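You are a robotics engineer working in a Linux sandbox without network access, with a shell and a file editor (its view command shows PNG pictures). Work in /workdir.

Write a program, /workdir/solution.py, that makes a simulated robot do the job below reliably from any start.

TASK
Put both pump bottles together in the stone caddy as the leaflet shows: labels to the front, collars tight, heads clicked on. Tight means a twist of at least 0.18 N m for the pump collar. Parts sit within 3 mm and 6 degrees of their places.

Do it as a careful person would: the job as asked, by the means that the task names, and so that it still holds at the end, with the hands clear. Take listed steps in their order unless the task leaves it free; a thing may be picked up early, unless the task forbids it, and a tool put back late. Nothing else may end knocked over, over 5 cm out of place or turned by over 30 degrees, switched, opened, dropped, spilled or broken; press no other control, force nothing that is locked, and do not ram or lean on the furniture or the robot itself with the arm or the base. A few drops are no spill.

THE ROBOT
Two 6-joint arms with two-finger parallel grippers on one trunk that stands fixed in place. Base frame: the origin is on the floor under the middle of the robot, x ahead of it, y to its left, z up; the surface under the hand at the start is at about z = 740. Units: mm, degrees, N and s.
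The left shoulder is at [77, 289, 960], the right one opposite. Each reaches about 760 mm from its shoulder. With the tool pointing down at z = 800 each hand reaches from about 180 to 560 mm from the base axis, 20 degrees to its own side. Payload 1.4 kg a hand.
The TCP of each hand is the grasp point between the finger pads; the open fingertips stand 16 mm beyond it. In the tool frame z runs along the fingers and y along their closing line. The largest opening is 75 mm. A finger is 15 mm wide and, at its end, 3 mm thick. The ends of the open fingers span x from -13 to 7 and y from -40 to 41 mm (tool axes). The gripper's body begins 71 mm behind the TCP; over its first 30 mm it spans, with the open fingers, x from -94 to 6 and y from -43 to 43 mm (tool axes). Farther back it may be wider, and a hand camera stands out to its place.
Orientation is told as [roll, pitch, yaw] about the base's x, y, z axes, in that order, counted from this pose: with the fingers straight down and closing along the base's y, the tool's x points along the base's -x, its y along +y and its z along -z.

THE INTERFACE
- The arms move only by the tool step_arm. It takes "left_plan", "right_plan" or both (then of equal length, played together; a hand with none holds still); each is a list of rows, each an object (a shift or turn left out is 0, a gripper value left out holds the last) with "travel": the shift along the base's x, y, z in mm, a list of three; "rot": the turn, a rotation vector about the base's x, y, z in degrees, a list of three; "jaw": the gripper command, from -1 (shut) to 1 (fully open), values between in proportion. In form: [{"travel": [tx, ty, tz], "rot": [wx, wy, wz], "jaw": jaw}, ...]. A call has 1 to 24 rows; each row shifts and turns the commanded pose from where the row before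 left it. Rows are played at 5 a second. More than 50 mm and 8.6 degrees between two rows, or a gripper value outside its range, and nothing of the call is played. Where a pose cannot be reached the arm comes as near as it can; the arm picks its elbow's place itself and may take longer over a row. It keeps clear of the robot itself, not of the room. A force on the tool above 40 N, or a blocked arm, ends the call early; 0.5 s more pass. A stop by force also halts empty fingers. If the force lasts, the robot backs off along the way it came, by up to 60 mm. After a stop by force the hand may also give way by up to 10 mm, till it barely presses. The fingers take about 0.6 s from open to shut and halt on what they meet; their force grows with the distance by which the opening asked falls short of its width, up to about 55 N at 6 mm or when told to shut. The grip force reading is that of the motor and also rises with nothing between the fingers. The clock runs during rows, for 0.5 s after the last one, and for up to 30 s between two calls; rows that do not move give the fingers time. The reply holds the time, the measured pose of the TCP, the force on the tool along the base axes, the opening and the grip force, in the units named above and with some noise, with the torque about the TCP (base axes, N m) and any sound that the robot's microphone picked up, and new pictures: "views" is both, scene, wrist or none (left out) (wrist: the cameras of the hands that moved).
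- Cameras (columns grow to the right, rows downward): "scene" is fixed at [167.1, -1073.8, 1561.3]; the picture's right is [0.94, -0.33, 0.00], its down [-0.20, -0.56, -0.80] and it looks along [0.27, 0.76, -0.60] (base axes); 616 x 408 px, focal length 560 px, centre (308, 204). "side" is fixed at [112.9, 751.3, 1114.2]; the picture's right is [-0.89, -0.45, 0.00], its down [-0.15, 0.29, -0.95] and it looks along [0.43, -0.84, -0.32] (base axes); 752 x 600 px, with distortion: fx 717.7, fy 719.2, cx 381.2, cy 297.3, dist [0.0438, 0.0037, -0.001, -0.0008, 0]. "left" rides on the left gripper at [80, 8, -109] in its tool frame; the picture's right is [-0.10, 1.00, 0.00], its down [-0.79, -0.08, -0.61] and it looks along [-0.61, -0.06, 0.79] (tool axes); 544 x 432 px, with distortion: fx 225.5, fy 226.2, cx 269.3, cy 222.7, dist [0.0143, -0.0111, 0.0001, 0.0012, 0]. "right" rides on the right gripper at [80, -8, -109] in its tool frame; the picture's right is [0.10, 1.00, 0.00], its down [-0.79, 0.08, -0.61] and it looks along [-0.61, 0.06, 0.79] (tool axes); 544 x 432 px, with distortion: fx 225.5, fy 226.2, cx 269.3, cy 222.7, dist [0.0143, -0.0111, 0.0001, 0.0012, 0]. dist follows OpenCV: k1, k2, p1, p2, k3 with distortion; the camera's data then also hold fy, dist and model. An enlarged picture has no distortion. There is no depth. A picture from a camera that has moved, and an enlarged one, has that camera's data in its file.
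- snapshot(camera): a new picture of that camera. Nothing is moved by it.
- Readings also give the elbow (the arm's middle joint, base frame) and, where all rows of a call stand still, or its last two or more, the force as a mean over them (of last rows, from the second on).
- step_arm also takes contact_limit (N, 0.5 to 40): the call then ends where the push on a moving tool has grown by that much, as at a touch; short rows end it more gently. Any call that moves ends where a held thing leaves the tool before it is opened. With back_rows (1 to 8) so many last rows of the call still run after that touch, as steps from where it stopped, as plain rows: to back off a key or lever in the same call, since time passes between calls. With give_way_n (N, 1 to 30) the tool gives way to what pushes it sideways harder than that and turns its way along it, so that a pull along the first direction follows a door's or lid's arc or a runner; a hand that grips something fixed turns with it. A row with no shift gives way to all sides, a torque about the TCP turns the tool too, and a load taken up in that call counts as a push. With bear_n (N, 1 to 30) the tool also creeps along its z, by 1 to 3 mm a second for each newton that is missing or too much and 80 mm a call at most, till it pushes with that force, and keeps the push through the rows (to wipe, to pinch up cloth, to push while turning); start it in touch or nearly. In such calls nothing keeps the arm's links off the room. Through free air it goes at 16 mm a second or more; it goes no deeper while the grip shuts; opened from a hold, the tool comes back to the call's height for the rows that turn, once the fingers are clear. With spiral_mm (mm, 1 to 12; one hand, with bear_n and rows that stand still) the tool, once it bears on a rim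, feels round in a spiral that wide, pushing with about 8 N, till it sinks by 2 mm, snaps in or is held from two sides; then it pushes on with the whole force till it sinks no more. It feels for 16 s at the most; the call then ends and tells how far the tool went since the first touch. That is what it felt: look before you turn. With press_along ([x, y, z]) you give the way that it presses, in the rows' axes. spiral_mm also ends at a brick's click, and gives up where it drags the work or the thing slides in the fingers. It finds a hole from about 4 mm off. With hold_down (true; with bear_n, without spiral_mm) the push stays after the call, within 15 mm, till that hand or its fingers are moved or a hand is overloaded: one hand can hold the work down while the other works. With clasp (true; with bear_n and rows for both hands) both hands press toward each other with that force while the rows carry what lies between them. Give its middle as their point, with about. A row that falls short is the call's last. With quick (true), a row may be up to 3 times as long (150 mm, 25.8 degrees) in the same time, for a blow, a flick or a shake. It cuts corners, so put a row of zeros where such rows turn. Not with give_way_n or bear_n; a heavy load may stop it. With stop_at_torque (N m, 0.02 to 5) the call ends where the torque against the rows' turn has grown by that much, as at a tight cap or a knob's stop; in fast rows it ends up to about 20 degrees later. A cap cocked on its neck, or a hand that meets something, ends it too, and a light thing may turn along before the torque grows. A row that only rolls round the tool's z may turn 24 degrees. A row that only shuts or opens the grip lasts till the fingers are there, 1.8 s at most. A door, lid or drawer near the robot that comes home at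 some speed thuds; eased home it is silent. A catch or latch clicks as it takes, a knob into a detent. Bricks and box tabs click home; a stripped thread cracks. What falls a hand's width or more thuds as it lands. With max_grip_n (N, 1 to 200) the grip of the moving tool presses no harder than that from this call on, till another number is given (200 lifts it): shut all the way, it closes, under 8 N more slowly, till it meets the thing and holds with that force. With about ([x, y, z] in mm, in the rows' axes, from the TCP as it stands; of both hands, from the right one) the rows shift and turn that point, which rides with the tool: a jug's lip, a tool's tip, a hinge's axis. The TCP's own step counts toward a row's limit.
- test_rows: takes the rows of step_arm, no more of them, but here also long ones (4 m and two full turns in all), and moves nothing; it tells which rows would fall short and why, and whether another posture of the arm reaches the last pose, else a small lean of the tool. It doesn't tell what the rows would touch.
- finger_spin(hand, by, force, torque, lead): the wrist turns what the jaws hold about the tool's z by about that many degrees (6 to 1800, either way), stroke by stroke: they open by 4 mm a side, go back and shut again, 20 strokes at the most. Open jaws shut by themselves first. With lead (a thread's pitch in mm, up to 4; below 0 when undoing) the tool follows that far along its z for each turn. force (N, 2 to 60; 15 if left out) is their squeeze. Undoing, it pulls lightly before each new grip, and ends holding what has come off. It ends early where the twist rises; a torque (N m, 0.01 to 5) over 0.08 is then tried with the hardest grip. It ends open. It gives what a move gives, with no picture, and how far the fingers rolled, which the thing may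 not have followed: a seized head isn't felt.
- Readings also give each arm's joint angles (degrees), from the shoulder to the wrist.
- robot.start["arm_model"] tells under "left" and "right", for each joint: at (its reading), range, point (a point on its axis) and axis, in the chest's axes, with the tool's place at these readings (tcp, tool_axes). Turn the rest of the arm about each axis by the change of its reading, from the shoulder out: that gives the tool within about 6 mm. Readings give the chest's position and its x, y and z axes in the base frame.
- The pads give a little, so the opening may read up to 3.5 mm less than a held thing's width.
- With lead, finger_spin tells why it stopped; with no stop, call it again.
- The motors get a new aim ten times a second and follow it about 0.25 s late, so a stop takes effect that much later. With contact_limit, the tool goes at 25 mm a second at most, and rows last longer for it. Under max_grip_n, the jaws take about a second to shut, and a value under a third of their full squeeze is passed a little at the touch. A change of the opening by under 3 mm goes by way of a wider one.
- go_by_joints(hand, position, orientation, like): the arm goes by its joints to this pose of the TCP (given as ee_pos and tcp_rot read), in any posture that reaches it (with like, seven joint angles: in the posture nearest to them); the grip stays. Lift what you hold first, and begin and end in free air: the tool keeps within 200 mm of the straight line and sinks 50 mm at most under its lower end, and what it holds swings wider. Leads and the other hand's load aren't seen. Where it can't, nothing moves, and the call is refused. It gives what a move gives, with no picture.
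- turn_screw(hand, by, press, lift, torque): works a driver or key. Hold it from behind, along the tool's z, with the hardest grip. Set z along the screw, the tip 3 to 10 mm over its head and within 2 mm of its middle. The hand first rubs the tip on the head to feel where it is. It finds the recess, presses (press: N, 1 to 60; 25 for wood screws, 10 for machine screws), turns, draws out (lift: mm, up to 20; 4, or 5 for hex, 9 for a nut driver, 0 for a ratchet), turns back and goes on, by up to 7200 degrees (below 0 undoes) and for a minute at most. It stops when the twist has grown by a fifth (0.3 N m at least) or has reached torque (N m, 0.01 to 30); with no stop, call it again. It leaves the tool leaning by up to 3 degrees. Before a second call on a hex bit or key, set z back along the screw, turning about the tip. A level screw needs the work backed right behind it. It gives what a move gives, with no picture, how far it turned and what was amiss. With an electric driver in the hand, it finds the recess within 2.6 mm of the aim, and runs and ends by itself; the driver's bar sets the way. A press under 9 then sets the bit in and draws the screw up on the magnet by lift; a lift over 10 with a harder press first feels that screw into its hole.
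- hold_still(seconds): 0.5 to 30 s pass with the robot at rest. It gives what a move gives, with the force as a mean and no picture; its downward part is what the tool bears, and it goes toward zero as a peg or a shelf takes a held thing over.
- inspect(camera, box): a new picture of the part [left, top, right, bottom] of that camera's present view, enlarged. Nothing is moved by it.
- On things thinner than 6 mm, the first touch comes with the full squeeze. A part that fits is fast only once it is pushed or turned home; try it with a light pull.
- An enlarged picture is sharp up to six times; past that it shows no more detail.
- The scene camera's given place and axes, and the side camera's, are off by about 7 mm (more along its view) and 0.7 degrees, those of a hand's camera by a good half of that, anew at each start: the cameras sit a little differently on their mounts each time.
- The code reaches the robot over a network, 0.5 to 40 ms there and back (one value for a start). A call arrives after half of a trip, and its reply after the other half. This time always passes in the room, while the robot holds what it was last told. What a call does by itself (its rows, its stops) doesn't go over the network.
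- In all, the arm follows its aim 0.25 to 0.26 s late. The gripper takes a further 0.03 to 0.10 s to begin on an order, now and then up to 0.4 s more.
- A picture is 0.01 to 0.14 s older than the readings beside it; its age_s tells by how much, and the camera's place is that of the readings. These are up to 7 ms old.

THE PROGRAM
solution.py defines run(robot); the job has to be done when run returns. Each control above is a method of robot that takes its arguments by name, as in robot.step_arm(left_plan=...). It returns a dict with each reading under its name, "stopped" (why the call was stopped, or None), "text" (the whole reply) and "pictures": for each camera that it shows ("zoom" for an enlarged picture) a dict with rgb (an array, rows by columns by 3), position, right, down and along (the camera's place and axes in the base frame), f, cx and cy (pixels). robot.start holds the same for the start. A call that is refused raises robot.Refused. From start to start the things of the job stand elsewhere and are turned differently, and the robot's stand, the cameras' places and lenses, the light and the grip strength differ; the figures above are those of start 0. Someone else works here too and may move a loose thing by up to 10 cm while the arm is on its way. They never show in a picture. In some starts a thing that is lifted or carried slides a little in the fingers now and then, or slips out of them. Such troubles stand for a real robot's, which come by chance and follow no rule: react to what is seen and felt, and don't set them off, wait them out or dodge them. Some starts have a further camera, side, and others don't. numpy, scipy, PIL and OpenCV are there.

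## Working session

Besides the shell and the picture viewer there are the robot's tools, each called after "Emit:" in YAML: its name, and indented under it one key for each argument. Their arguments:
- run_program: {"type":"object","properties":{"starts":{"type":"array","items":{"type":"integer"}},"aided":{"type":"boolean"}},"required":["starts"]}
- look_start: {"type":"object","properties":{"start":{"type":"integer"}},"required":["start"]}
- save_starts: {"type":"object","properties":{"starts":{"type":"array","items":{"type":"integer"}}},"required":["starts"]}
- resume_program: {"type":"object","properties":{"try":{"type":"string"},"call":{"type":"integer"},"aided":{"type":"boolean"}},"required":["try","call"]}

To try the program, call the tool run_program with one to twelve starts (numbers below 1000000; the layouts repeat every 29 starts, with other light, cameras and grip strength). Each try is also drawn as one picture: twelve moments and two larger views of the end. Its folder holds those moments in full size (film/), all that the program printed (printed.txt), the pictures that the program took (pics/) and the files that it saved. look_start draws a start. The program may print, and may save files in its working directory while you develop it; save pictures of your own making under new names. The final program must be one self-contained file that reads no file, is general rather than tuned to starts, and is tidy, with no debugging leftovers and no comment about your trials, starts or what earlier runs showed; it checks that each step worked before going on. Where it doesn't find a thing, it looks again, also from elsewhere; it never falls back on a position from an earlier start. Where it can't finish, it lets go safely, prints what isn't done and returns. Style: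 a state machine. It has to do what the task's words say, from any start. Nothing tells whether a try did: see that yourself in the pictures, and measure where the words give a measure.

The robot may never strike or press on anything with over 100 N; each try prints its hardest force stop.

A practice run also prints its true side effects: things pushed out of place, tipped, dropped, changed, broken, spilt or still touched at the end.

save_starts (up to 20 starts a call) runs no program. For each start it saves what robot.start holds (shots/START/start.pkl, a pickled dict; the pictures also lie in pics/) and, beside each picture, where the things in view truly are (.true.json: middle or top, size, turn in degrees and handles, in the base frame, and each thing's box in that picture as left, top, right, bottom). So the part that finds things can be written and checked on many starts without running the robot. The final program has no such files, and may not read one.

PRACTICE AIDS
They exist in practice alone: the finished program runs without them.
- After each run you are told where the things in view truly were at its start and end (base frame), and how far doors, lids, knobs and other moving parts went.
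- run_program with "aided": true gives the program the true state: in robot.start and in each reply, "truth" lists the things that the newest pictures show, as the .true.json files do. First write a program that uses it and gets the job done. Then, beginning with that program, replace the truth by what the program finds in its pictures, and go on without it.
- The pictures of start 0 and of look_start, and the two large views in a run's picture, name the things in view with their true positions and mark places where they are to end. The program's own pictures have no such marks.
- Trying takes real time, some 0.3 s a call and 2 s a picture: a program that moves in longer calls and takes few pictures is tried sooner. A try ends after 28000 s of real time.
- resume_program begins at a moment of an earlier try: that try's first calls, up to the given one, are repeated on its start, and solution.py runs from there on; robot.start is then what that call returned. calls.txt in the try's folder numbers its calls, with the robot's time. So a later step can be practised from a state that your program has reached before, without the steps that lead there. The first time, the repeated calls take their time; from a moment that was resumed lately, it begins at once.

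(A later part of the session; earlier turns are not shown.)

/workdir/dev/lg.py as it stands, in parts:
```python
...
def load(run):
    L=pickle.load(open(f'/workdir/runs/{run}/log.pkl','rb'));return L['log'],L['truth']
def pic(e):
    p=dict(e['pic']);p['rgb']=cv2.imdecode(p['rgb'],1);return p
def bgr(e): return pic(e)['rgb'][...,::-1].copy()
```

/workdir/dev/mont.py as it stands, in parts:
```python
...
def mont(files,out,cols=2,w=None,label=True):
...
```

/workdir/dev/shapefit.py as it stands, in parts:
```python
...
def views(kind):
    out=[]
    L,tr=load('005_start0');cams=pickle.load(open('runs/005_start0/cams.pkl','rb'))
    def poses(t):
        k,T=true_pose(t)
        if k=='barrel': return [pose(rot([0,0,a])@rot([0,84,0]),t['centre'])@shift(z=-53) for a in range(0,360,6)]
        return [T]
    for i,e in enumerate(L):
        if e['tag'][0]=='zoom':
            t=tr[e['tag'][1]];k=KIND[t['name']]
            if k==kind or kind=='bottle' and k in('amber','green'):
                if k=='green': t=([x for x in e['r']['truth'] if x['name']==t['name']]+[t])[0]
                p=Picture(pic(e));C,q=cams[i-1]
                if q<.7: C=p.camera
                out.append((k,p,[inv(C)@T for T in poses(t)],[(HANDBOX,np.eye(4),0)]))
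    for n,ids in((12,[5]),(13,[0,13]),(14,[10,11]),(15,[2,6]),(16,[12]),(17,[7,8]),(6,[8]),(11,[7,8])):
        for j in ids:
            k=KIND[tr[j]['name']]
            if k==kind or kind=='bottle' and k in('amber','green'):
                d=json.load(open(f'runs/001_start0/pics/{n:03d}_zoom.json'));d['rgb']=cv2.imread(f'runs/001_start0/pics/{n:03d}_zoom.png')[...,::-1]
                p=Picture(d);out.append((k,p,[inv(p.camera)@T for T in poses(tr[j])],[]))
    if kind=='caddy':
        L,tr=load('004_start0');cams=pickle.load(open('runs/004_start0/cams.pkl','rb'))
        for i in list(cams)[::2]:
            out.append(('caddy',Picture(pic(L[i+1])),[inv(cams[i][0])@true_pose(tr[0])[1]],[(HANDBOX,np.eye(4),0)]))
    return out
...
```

```bash
cd /workdir; cat dev/lib.py dev/params.py dev/params.json; echo; cat dev/truecam.py dev/t.py dev/errs.py dev/layouts.py dev/lg.py dev/mont.py; cat exp/base0.py
```

```text
import glob as _g
for _f in sorted(_g.glob('/workdir/src/*.py')): exec(compile(open(_f).read(),_f,'exec'))
np.set_printoptions(precision=2,suppress=True,linewidth=200)
DARK=(-.45,-.45,-.1)
P0=dict(
barrel=dict(rt=3,zc=60,zb=66,rb=12.5,zf=96,zg=99,rf=16,ru=12.5,H=106,ri=10.7,rc=4),
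piston=dict(r0=8.5,z1=1.5,r=9.5,z2=4,z3=8.5,z4=11,rs=5.5,z5=46,rt=4.3,H=48,ri=2.7,r2=9.5),
collar=dict(r0=20.6,r=20.7,z1=19,r2=17.5,z2=21.5,r3=17,z3=27.5,r4=15,H=29.5,ri=6),
head=dict(rs=11,z0=8,r0=14,z1=11,r=17,z2=22.5,rt=14,H=25,w1=9.5,h1=6,c1=17.5,y2=30,w2=7,h2=5,c2=16.5,y3=38,w3=5,h3=3.5,c3=14.5),
bottle=dict(a=25,c=5,zs=84,zn=93,rn=15.8,zt=97,rt=16.3,H=108,ri=13,r1=16,zu=106),
spring=dict(r=7.6,z0=.8,z1=25.2),
caddy=dict(a=100,b=48,c=2,z0=1,H=32,px=50,py=4,p=28),
stand=dict(a=70,b=35,H=76,px=32,r=13.5))
def build(k,p,lib):
    globals().update({n:getattr(lib,n) for n in 'ring lathe oblong box spout np'.split()})
    class O:pass
    o=O();o.__dict__.update(p);p=o
    if k=='barrel': return dict(pieces=[lathe((p.rt-.8,0),(p.rt,.8),(p.rt,p.zc+1)),lathe((p.rc,p.zc),(p.rb,p.zb),(p.rb,p.zf+1)),lathe((p.rf,p.zf),(p.rf,p.zg)),lathe((p.ru,p.zg-1),(p.ru,p.H))],marks=[ring(p.ri,p.H),ring(p.ru,p.H),ring(p.rf,p.zf),ring(p.rf,p.zg)],tint=(-1.2,-1.2,2.8),creases=False)
    if k=='piston': return dict(pieces=[lathe((p.r0,0),(p.r,p.z1),(p.r,p.z2)),lathe((p.rw,1),(p.rw,p.z4-.5)),lathe((p.rw,p.z4-2.5),(p.r2,p.z4-1),(p.r2,p.z4)),lathe((p.rs,p.z4-1),(p.rs,p.z5),(p.rt,p.H))],marks=[ring(p.ri,p.H)],tint=(-.7,0,.7),creases=False)
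    if k=='collar': return dict(pieces=[lathe((p.r0,0),(p.r,p.z1),(p.r2,p.z2)),lathe((p.r3,p.z2-1),(p.r3,p.z3),(p.r4,p.H))],marks=[ring(p.ri,p.H)],tint=DARK,creases=False)
    if k=='head': return dict(pieces=[lathe((p.rs,0),(p.rs,p.z0+1)),lathe((p.r0,p.z0),(p.r,p.z1),(p.r,p.z2),(p.rt,p.H)),spout((-12,p.w1,p.h1,p.c1),(-p.y2,p.w2,p.h2,p.c2),(-p.y3,p.w3,p.h3,p.c3))],marks=[ring(p.rt,p.H)],tint=DARK,creases=False)
    if k in('bottle','amber','green'): return dict(pieces=[np.vstack([oblong(p.a,p.a,p.c,0),oblong(p.a,p.a,p.c,p.zs),ring(p.rn,p.zn)]),lathe((p.rn,p.zn-1),(p.rn,p.zt+1)),lathe((p.rt,p.zt),(p.rt,p.zu),(p.r1,p.H))],marks=[ring(p.ri,p.H)],tint=(-1,1.2,-.6) if k=='green' else (.6,-.4,-.6),creases=False)
    if k=='spring': return dict(pieces=[lathe((8.3,0),(8.3,26))],wires=[ring(p.r,z,24) for z in np.linspace(p.z0,p.z1,8)],tint=DARK)
    if k=='caddy': return dict(pieces=[np.vstack([oblong(p.a-1,p.b-1,p.c,p.z0),oblong(p.a,p.b,p.c,p.z0+1),oblong(p.a,p.b,p.c,p.H-1),oblong(p.a-1,p.b-1,p.c,p.H)])],tint=DARK,creases=False)
    if k=='stand': return dict(pieces=[box((-p.a,p.a),(-p.b,p.b),(0,p.H))],marks=[ring(p.r,p.H)+[s*p.px,0,0] for s in(-1,1)],tint=(.6,-.4,-.8),creases=False)
{"barrel": {"rt": 2.843, "zc": 56.216, "zb": 64.114, "rb": 13.046, "zf": 93.962, "zg": 97.002, "rf": 16.223, "ru": 13.224, "H": 106, "ri": 13.216, "rc": 3.839}, "piston": {"r0": 9.649, "z1": 0.547, "r": 9.683, "z2": 2.232, "z3": 9.01, "z4": 9.48, "rs": 5.597, "z5": 46.987, "rt": 4.695, "H": 48, "ri": 3.025, "r2": 9.64, "rw": 8.769}, "collar": {"r0": 20.502, "r": 20.7, "z1": 18.27, "r2": 17.452, "z2": 21.462, "r3": 17.07, "z3": 27.166, "r4": 14.837, "H": 29.287, "ri": 6.097}, "head": {"rs": 10.733, "z0": 8.384, "r0": 13.67, "z1": 12.835, "r": 17, "z2": 21.514, "rt": 14.039, "H": 25, "w1": 10.588, "h1":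 4.831, "c1": 18.558, "y2": 27.832, "w2": 7.766, "h2": 3.216, "c2": 20.029, "y3": 38, "w3": 4.762, "h3": 3.25, "c3": 18.176}, "bottle": {"a": 25, "c": 6.84, "zs": 81.022, "zn": 94.712, "rn": 16.616, "zt": 99.273, "rt": 17.053, "H": 108, "ri": 13.58, "r1": 16.549, "zu": 99.474}, "spring": {"r": 7.666, "z0": 0.8, "z1": 25.2}, "caddy": {"a": 100, "b": 47.915, "c": 2.538, "z0": 3.837, "H": 32, "px": 50.0, "py": 4.0, "p": 28.0}, "stand": {"a": 70, "b": 34.884, "H": 76, "px": 35.062, "r": 13.758}}
import sys,os,json;sys.path.insert(0,'/workdir/dev')
import lib,params
from lib import *
from lg import *
KIND={'stone caddy':'caddy','hand wash bottle':'amber','dish soap bottle':'green','pump barrel':'barrel','pump spring':'spring','pump piston':'piston','pump collar':'collar','pump head':'head','pump stand':'stand'}
PP=json.load(open('/workdir/dev/params.json')) if os.path.exists('/workdir/dev/params.json') else params.P0
SH={k:Shape(**params.build(k,PP['bottle' if k in('amber','green') else k],lib)) for k in KIND.values()}
def true_pose(t):
    k=KIND[t['name']];c=np.array(t['centre']);R=rot([0,0,t['yaw']])
    T=pose(R,[c[0],c[1],740])
    if k=='head': T=T@shift(y=10.5)
    return k,T
def draw(p,traces,scale=1):
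    im=cv2.resize(p.rgb[...,::-1],None,fx=scale,fy=scale,interpolation=cv2.INTER_CUBIC)
    for t in traces:
        for x,k in zip(t.pixels,t.kinds): cv2.circle(im,tuple(int(v) for v in np.round((x+.5)*scale-.5)),0,[(0,0,255),(0,255,255),(255,0,255)][k],-1)
    return im
def locate(p,things,C,hand_mask=True):
    def traces(C,n):
        out=[]
        for k,T in things:
            pl=inv(C)@T;c=apply(pl,SH[k].middle)
            if c[2]<30 or not p.holds(p.pixels(c),-40): continue
            cov=[(SH[k2],inv(C)@T2,1) for k2,T2 in things if T2 is not T and norm(T2[:3,3]-T[:3,3])<250]+[(HANDBOX,np.eye(4),0)]
            t=Trace(p,SH[k],pl,cov,int(np.clip(n*SH[k].radius/c[2],20,300)))
            if len(t.pixels)>5: out.append(t)
        return out
    best=None
    for a in(-6,-4,-2,0,2,4,6):
      for b in(-3,0,3):
       for c in (-3,0,3):
        C1=C@spin(b,c,a);ts=traces(C1,150)
        m=0
        if not ts: continue
        for t in ts:
            mm,sh=t.sweep(9,3);m=m+mm*len(t.pixels)
        m=m/sum(len(t.pixels) for t in ts)
        if best is None or m.max()>best[0]: s=sh[m.argmax()];best=(m.max(),C1@spin(s[1]/p.f/DEG*.8,-s[0]/p.f/DEG*.8,0))
    if best is None: return C,0,[]
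    C=best[1]
    for reach in(8,6,5,4,3,2,2,1.5):
        ts=traces(C,700)
        if not ts: return C,0,[]
        J=np.vstack([t.slopes(np.eye(4)) for t in ts]);d,s=np.hstack([t.measure(reach) for t in ts]);x=np.zeros(6)
        for it in range(4):
            w=s/(s+.1)/(1+((d-J@x)/(reach*.25))**2)**2
            x=np.linalg.solve(J.T@(J*w[:,None])+np.eye(6)*.01*reach**2,J.T@(w*d))
        C=C@inv(screw(x))
    return C,((abs(d)<.7)&(s>.04)).mean(),ts
HANDBOX=Shape([box((-30,30),(-5,30),(20,21))],(0,0,0))
if __name__=='__main__':
    for run in sys.argv[1:]:
        L,tr=load(run);out={};ims=[]
        for i,e in enumerate(L):
            if e['tag']=='wide' or e['tag'][0]=='wide':
                now={t['name']:t for t in e['r']['truth'] if 'bottle' in t['name']}
                things=[true_pose(now.get(t['name'],t)) for t in tr if t['name'] in KIND and t['name'] not in('pump barrel','pump spring')]
                p=Picture(pic(e));C,q,ts=locate(p,things,p.camera);out[i]=(C,q)
                if len(out)%12==1: ims.append(draw(p,ts,1.5)[:380])
        pickle.dump(out,open(f'/workdir/runs/{run}/cams.pkl','wb'));mont(ims,f'/workdir/tmp/{run}.png',2)
        print(run,np.round([q for C,q in out.values()],2))
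import sys;sys.path.insert(0,'/workdir/dev')
from truecam import *
import base0 as B
from scipy.optimize import least_squares
def pieces(p,gap):
    out=[]
    for s in(-1,1):
        sec=lambda z,x0,x1,i,o:box((x0,x1),(s*(gap/2+i),s*(gap/2+o)),(z,))
        a=sec(16,-5,4,p['i0'],p['o0']-.5);b=sec(14,-7.5,6,p['i0'],p['o0']);c=sec(p['z1'],p['x1'],6,p['i1'],p['o1']);d=sec(-53,p['x2'],6,p['i2'],p['o2'])
        out+=[np.vstack([a,b,c]),np.vstack([c,d])]
    return out
prm=dict(i0=-.5,o0=2.4,z1=-12,x1=-31,i1=.3,o1=6.7,x2=-68,i2=2.3,o2=23.7);names=list(prm)
L,tr=load('006_start0');V=[(Picture(pic(e)),e['r']['left_finger_gap'],e) for e in L if e['tag'][0]=='own']
M0=inv(B.read(V[0][2]['r'],'left'))@V[0][0].camera
BODY=Shape([box((-94,6),(-70,70),(-90,-66))],(0,0,0))
def fit(V,M,free,reaches):
    M0=M;p0=dict(prm)
    for reach in reaches:
        J=[];D=[];ts=[]
        for p,gap,e in V:
            sh=Shape(pieces(prm,gap),params.DARK,creases=False);t=Trace(p,sh,inv(M),[(BODY,inv(M),0)],1500);ts.append(t)
            dP=np.array([(np.vstack(pieces({**prm,n:prm[n]+.01},gap))-sh.points)/.01 for n in names])
            rows,part=sh.last;rows=rows[t.seen];part=part[t.seen][None,:,None];k=t.kinds==0
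            Js=np.einsum('pnk,nk->np',dP[:,rows[:,0]]*part+dP[:,rows[:,1]]*(1-part),t.pull@inv(M)[:3,:3])
            J.append(np.c_[t.slopes(np.eye(4)),Js*free][k]);D.append(np.array(t.measure(reach))[:,k])
        J=np.vstack(J);d,s=np.hstack(D);w=s/(s+.1)/(1+(d/(reach*.6))**2)**2*.1
        W=np.r_[np.ones(3)/16,np.ones(3)/.1,np.ones(len(names))/.1];x0=np.r_[unscrew(inv(M)@M0),[prm[n]-p0[n] for n in names]]
        x=np.linalg.solve(J.T@(J*w[:,None])+np.diag(W),J.T@(w*d)-W*x0);M=M@inv(screw(x[:6]))
        for n,v in zip(names,x[6:]): prm[n]+=v
    return M,(abs(d)<.8).mean(),ts
M,q,ts=fit(V,M0,0,[40,30,20,15,10,8]);M,q,ts=fit(V,M,1,[6,4,3,3,2,2,2]);print(M[:3,3]-M0[:3,3],rotvec(inv(M0)@M),q,{k:round(float(v),2) for k,v in prm.items()})
mont([draw(v[0],[t]) for v,t in zip(V,ts)][1:],'tmp/a.png',3);E=[]
for s in range(20):
    st=pickle.load(open(f'shots/{s}/start.pkl','rb'))
    for h in HANDS:
        p=Picture(st['pictures'][h]);M0=inv(B.read(st,h))@p.camera
        M,q,ts=fit([(p,75,0)],M0,0,[16,12,10,8,6,4,3,2,2]);E.append(np.r_[M[:3,3]-M0[:3,3],rotvec(inv(M0)@M),q])
E=np.array(E);print(E[:6]);print(np.median(E,0),E.std(0),abs(E).max(0))
import sys;sys.path.insert(0,'/workdir/dev')
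from lg import *
from lib import *
import base0 as B
from scipy.optimize import least_squares
for run in sys.argv[1:]:
    L,tr=load(run);cams=pickle.load(open(f'runs/{run}/cams.pkl','rb'))
    for h in('left','right'):
        D=[];prev=np.array([50 if h=='left' else -50,10,90,80,0,0.])
        for i,(C,ql) in cams.items():
            if L[i]['h']!=h: continue
            T=B.read(L[i]['r'],h);q=B.ik(h,T);sg=np.clip((q-prev)/1,-1,1);prev=q
            tau=np.array([-(apply(B.fk(h,q+np.eye(6)[j]*.1),[-40,0,-110])-apply(B.fk(h,q),[-40,0,-110]))[2]/.1/DEG/100 for j in range(6)])
            if ql>.7: D.append((q,T,B.campose(L[i]['pic']),C,sg,tau))
        M=screw(np.array([unscrew(inv(d[1])@d[2]) for d in D]).mean(0))
        def res(x,on):
            r=[];X=dict(zip(on,x.reshape(-1,6)));g=lambda k:X.get(k,np.zeros(6))
            for q,T,Cr,C,sg,tau in D:
                dq=g('o')+g('g')*tau+g('s')*np.tanh(tau*30)+g('d')*sg+g('k')*(q-[0,40,80,60,0,0])/100
                r.append(unscrew(inv(shift(*B.BASE[h])@screw(g('b'))@shift(*-B.BASE[h])@B.fk(h,q+dq)@screw(g('m'))@M@shift(z=250,y=-130))@C@shift(z=250,y=-130))*[1,1,1,4,4,4])
            return np.r_[np.ravel(r),x*.1]
        print(run,h,len(D))
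        for on in('om','omd','omb','omk','omgs','ombd','ombdgs'):
            s=least_squares(res,np.zeros(6*len(on)),args=(on,),loss='soft_l1',max_nfev=15);r=s.fun[:len(D)*6].reshape(-1,6)/[1,1,1,4,4,4]
            print('  ',on,'mad',np.median(abs(r),0)*1.48,*([k+str(v) for k,v in zip(on,s.x.reshape(-1,6))] if len(on)>5 else []))
import json,glob,numpy as np
def layout(s):
    th={}
    for f in glob.glob(f'/workdir/shots/{s}/pics/*.true.json'):
        for t in json.load(open(f))['things']: th[(t['name'],tuple(t['centre']))]=t
    return list(th.values())
import pickle,cv2,numpy as np,sys
sys.path.insert(0,'/workdir/dev');sys.path.insert(0,'/workdir/exp')
from mont import mont
def load(run):
    L=pickle.load(open(f'/workdir/runs/{run}/log.pkl','rb'));return L['log'],L['truth']
def pic(e):
    p=dict(e['pic']);p['rgb']=cv2.imdecode(p['rgb'],1);return p
def bgr(e): return pic(e)['rgb'][...,::-1].copy()
#!/usr/bin/env python3
import sys, cv2, numpy as np
def mont(files,out,cols=2,w=None,label=True):
    ims=[]
    for f in files:
        im=cv2.imread(f) if isinstance(f,str) else f
        if w: im=cv2.resize(im,(w,int(im.shape[0]*w/im.shape[1])),interpolation=cv2.INTER_AREA if w<im.shape[1] else cv2.INTER_CUBIC)
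        im=im.copy()
        if isinstance(f,str) and label: cv2.putText(im,'/'.join(f.replace('/pics','').split('/')[-2:])[:-4],(3,12),0,0.4,(0,255,255),1)
        ims.append(im)
    H=max(i.shape[0] for i in ims);W=max(i.shape[1] for i in ims)
    rows=(len(ims)+cols-1)//cols
    M=np.zeros((rows*H,cols*W,3),np.uint8)
    for k,i in enumerate(ims): M[k//cols*H:k//cols*H+i.shape[0],k%cols*W:k%cols*W+i.shape[1]]=i
    cv2.imwrite(out,M)
if __name__=='__main__':
    mont(sys.argv[4:],sys.argv[1],int(sys.argv[2]),int(sys.argv[3]) or None)
import math, pickle, time
import numpy as np, cv2
from scipy.spatial.transform import Rotation
np.set_printoptions(precision=2,suppress=True,linewidth=200)
def unit(v):
    v=np.asarray(v,float); return v/np.maximum(np.linalg.norm(v,axis=-1,keepdims=True),1e-12)
def rot(v): return Rotation.from_rotvec(np.asarray(v,float),degrees=True).as_matrix()
def rotvec(R): return Rotation.from_matrix(R).as_rotvec(degrees=True)
def pose(R,p):
    T=np.eye(4);T[:3,:3]=R;T[:3,3]=p;return T
inv=np.linalg.inv
DOWN=np.diag([-1.,1,-1])
BASE={'left':np.array([60,300,960.]),'right':np.array([60,-300,960.])}
LO=np.array([-148,-88,2,-88,-88,-118.]);HI=np.array([148,118,175,88,88,118.])
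def fk(h,q):
    a=np.radians([q[1],q[1]+q[2]-13.76,q[1]+q[2]+q[3]]);L=np.array([264,252.24,74])
    Z=rot([0,0,q[0]]);R=Z@rot([0,q[1]+q[2]+q[3],0])@rot([q[4],0,0])@rot([0,0,q[5]])
    return pose(R,BASE[h]+Z@[20+L@np.sin(a),0,L@np.cos(a)]+R@[44,0,166.3])
def ik(h,T):
    R=T[:3,:3];w=T[:3,3]-R@[44,0,166.3]-BASE[h]
    az=np.degrees(np.arctan2(w[1],w[0]));M=rot([0,0,-az])@R
    a5=-np.degrees(np.arcsin(np.clip(M[1,2],-1,1)));ph=np.arctan2(M[0,2],M[2,2])%(2*np.pi);a6=np.degrees(np.arctan2(M[1,0],M[1,1]))
    r=np.hypot(w[0],w[1])-20-74*np.sin(ph);z=w[2]-74*np.cos(ph)
    c=(r*r+z*z-264**2-252.24**2)/(2*264*252.24)
    if abs(c)>1: return None
    e=np.arccos(c);a2=np.degrees(np.arctan2(r,z)-np.arctan2(252.24*np.sin(e),264+252.24*c));a3=np.degrees(e)+13.76
    return np.array([az,a2,a3,np.degrees(ph)-a2-a3,a5,a6])
def ok(q,m=3): return q is not None and (q>LO+m).all() and (q<HI-m).all()
def joints(r,h):
    j=r[h+'_joint angles'];s=1 if h=='right' else -1
    return np.array([s*j[0],j[1],j[3],j[4],s*(j[5]-90),s*j[6]])
def read(r,h): return pose(Rotation.from_euler('xyz',r[h+'_tcp_rot'],degrees=True).as_matrix()@DOWN,r[h+'_ee_pos'])
def campose(p): return pose(Rotation.from_matrix(np.c_[p['right'],p['down'],p['along']]).as_matrix(),p['position'])
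class Rig:
    def __init__(s,robot):
        s.robot=robot;s.r=robot.start;s.cmd={h:read(s.r,h) for h in BASE};s.log=[]
        s.mount={h:inv(s.cmd[h])@campose(s.r['pictures'][h]) for h in BASE};s.K=s.r['pictures']['left']
    def go(s,h,T,jaw=None,**kw):
        q0=ik(h,s.cmd[h]);q1=ik(h,T);n=1
        while True:
            P=[s.cmd[h]]+[fk(h,q0+(q1-q0)*k/n) for k in range(1,n+1)]
            rows=[{'travel':list(map(float,b[:3,3]-a[:3,3])),'rot':list(map(float,rotvec(b[:3,:3]@a[:3,:3].T)))} for a,b in zip(P,P[1:])]
            if all(np.linalg.norm(r['travel'])<45 and np.linalg.norm(r['rot'])<8.4 for r in rows):break
            n+=1
        rows.append({} if jaw is None else {'jaw':jaw})
        for i in range(0,len(rows),24): s.r=s.robot.step_arm(**{h+'_plan':rows[i:i+24]},**kw)
        s.cmd[h]=P[-1]
        if s.r['stopped']: print('STOP',s.r['stopped'])
    def zoom(s,h,c,rad,tag):
        C=read(s.r,h)@s.mount[h];p=(inv(C)@np.r_[c,1])[:3];K=s.K
        u=K['f']*p[0]/p[2]+K['cx'];v=K['f']*p[1]/p[2]+K['cy'];d=max(K['f']*rad/p[2],36)
        box=[int(max(0,u-d*1.26)),int(max(0,v-d)),int(min(544,u+d*1.26)),int(min(432,v+d))]
        r=s.robot.inspect(camera=h,box=box)
        s.keep(h,r['pictures']['zoom'],tag,box=box)
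    def keep(s,h,pic,tag,**kw):
        pic=dict(pic);pic['rgb']=cv2.imencode('.png',pic['rgb'])[1]
        s.log.append(dict(h=h,tag=tag,pic=pic,r={k:v for k,v in s.r.items() if k not in('pictures','text')},**kw))
    def snap(s,h,tag): s.keep(h,s.robot.snapshot(camera=h)['pictures'][h],tag)
    def save(s): pickle.dump(dict(log=s.log,truth=s.robot.start.get('truth')),open('log.pkl','wb'))
```

View /workdir/start0/pics/000_scene.png

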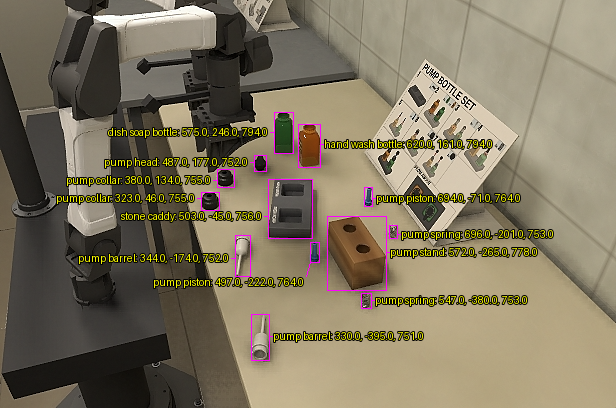

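View /workdir/start0/pics/000_side.png

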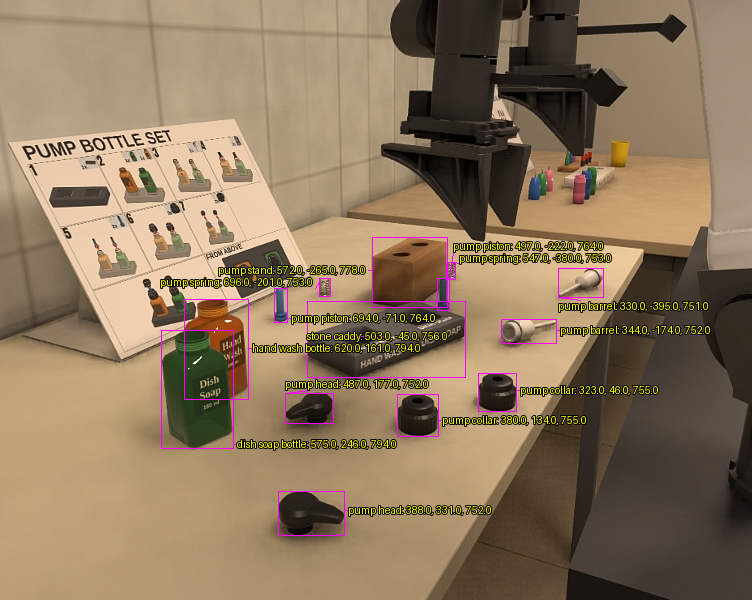

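```bash
cd /workdir; export OMP_NUM_THREADS=1 OPENBLAS_NUM_THREADS=1; cat > tmp/s.py <<'E'
import sys;sys.path.insert(0,'/workdir/dev')
from lg import *
L,tr=load('005_start0')
tags=[e['tag'] for e in L];print(tags[:8],len(tags))
ims=[]
for e in L:
    if 'spring' in str(e['tag']) and 'wide' not in str(e['tag']):
        p=pic(e);c=min((t['centre'] for t in tr if 'spring' in t['name']),key=lambda c:np.linalg.norm(np.array(c)-p['position']))
        d=np.dot(np.array(c)-p['position'],p['along']);k=int(p['f']/d*5)|1
        g=cv2.GaussianBlur(p['rgb'],(0,0),1.0);K=cv2.getStructuringElement(cv2.MORPH_ELLIPSE,(k,k))
        cl=lambda g:cv2.morphologyEx(g,cv2.MORPH_CLOSE,K);op=lambda g:cv2.morphologyEx(g,cv2.MORPH_OPEN,K)
        a=cv2.subtract(op(cl(g)),cl(op(g)));b=cl(cv2.subtract(cl(g),op(g)))
        ims+=[bgr(e),cv2.convertScaleAbs(a,alpha=2),cv2.convertScaleAbs(b,alpha=2)]
print(len(ims))
mont(ims[:24],'tmp/a.png',6,260)
E
python tmp/s.py
```

```text
[('wide', 12, 65), ('zoom', 12, 65), ('wide', 12, 80), ('zoom', 12, 80), ('wide', 12, 88), ('zoom', 12, 88), ('wide', 5, 50), ('zoom', 5, 50)] 168
0Traceback (most recent call last):
  File "/workdir/tmp/s.py", line 15, in <module>
    mont(ims[:24],'tmp/a.png',6,260)
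    ~~~~^^^^^^^^^^^^^^^^^^^^^^^^^^^^
  File "/workdir/dev/mont.py", line 11, in mont
    H=max(i.shape[0] for i in ims);W=max(i.shape[1] for i in ims)
ValueError: max() iterable argument is empty
```

View /workdir/tmp/a.png

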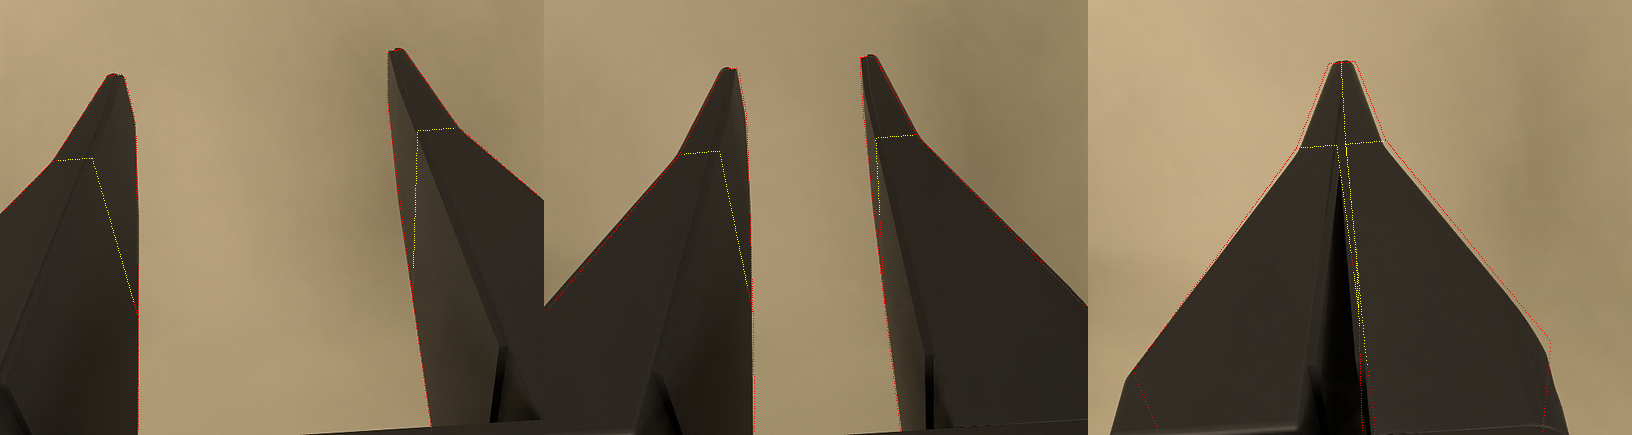

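```bash
cd /workdir; export OMP_NUM_THREADS=1 OPENBLAS_NUM_THREADS=1; sed -i "s/if 'spring' in str(e\['tag'\]) and 'wide' not in str(e\['tag'\]):/if e['tag'][0]=='zoom' and 'spring' in tr[e['tag'][1]]['name']:/; s/c=min((t.*$/c=tr[e['tag'][1]]['centre']/" tmp/s.py; python tmp/s.py; sed -i "s/if e\['tag'\]\[0\]=='own'\]/if e['tag'][0]=='own' and e['r']['left_finger_gap']>1]/; s/^mont(.*;E=\[\]/E=[]/" dev/t.py; python dev/t.py
```

```text
[('wide', 12, 65), ('zoom', 12, 65), ('wide', 12, 80), ('zoom', 12, 80), ('wide', 12, 88), ('zoom', 12, 88), ('wide', 5, 50), ('zoom', 5, 50)] 168
30
[-7.53  0.49 -1.91] [0.69 0.47 0.15] 0.6487985212569316 {'i0': -0.02, 'o0': 2.73, 'z1': -11.91, 'x1': -30.93, 'i1': 0.77, 'o1': 6.99, 'x2': -67.9, 'i2': 3.02, 'o2': 23.72}
[[-6.68  1.73 -0.5   0.11  0.13  0.19  0.9 ]
 [-2.04  1.37 -0.79  0.21 -0.02 -0.11  0.88]
 [-2.54  2.45 -1.39  0.22 -0.02 -0.32  0.82]
 [-0.06  1.3  -2.02  0.14 -0.13 -0.25  0.91]
 [ 3.96  3.89 -5.81  0.21  0.02 -0.14  0.87]
 [-0.81  4.32  1.24  0.29  0.09 -0.09  0.88]]
[-0.39  0.28 -1.36  0.18 -0.    0.07  0.88] [2.75 2.96 3.7  0.08 0.09 0.17 0.04] [7.42 6.9  9.74 0.36 0.25 0.5  0.91]
```

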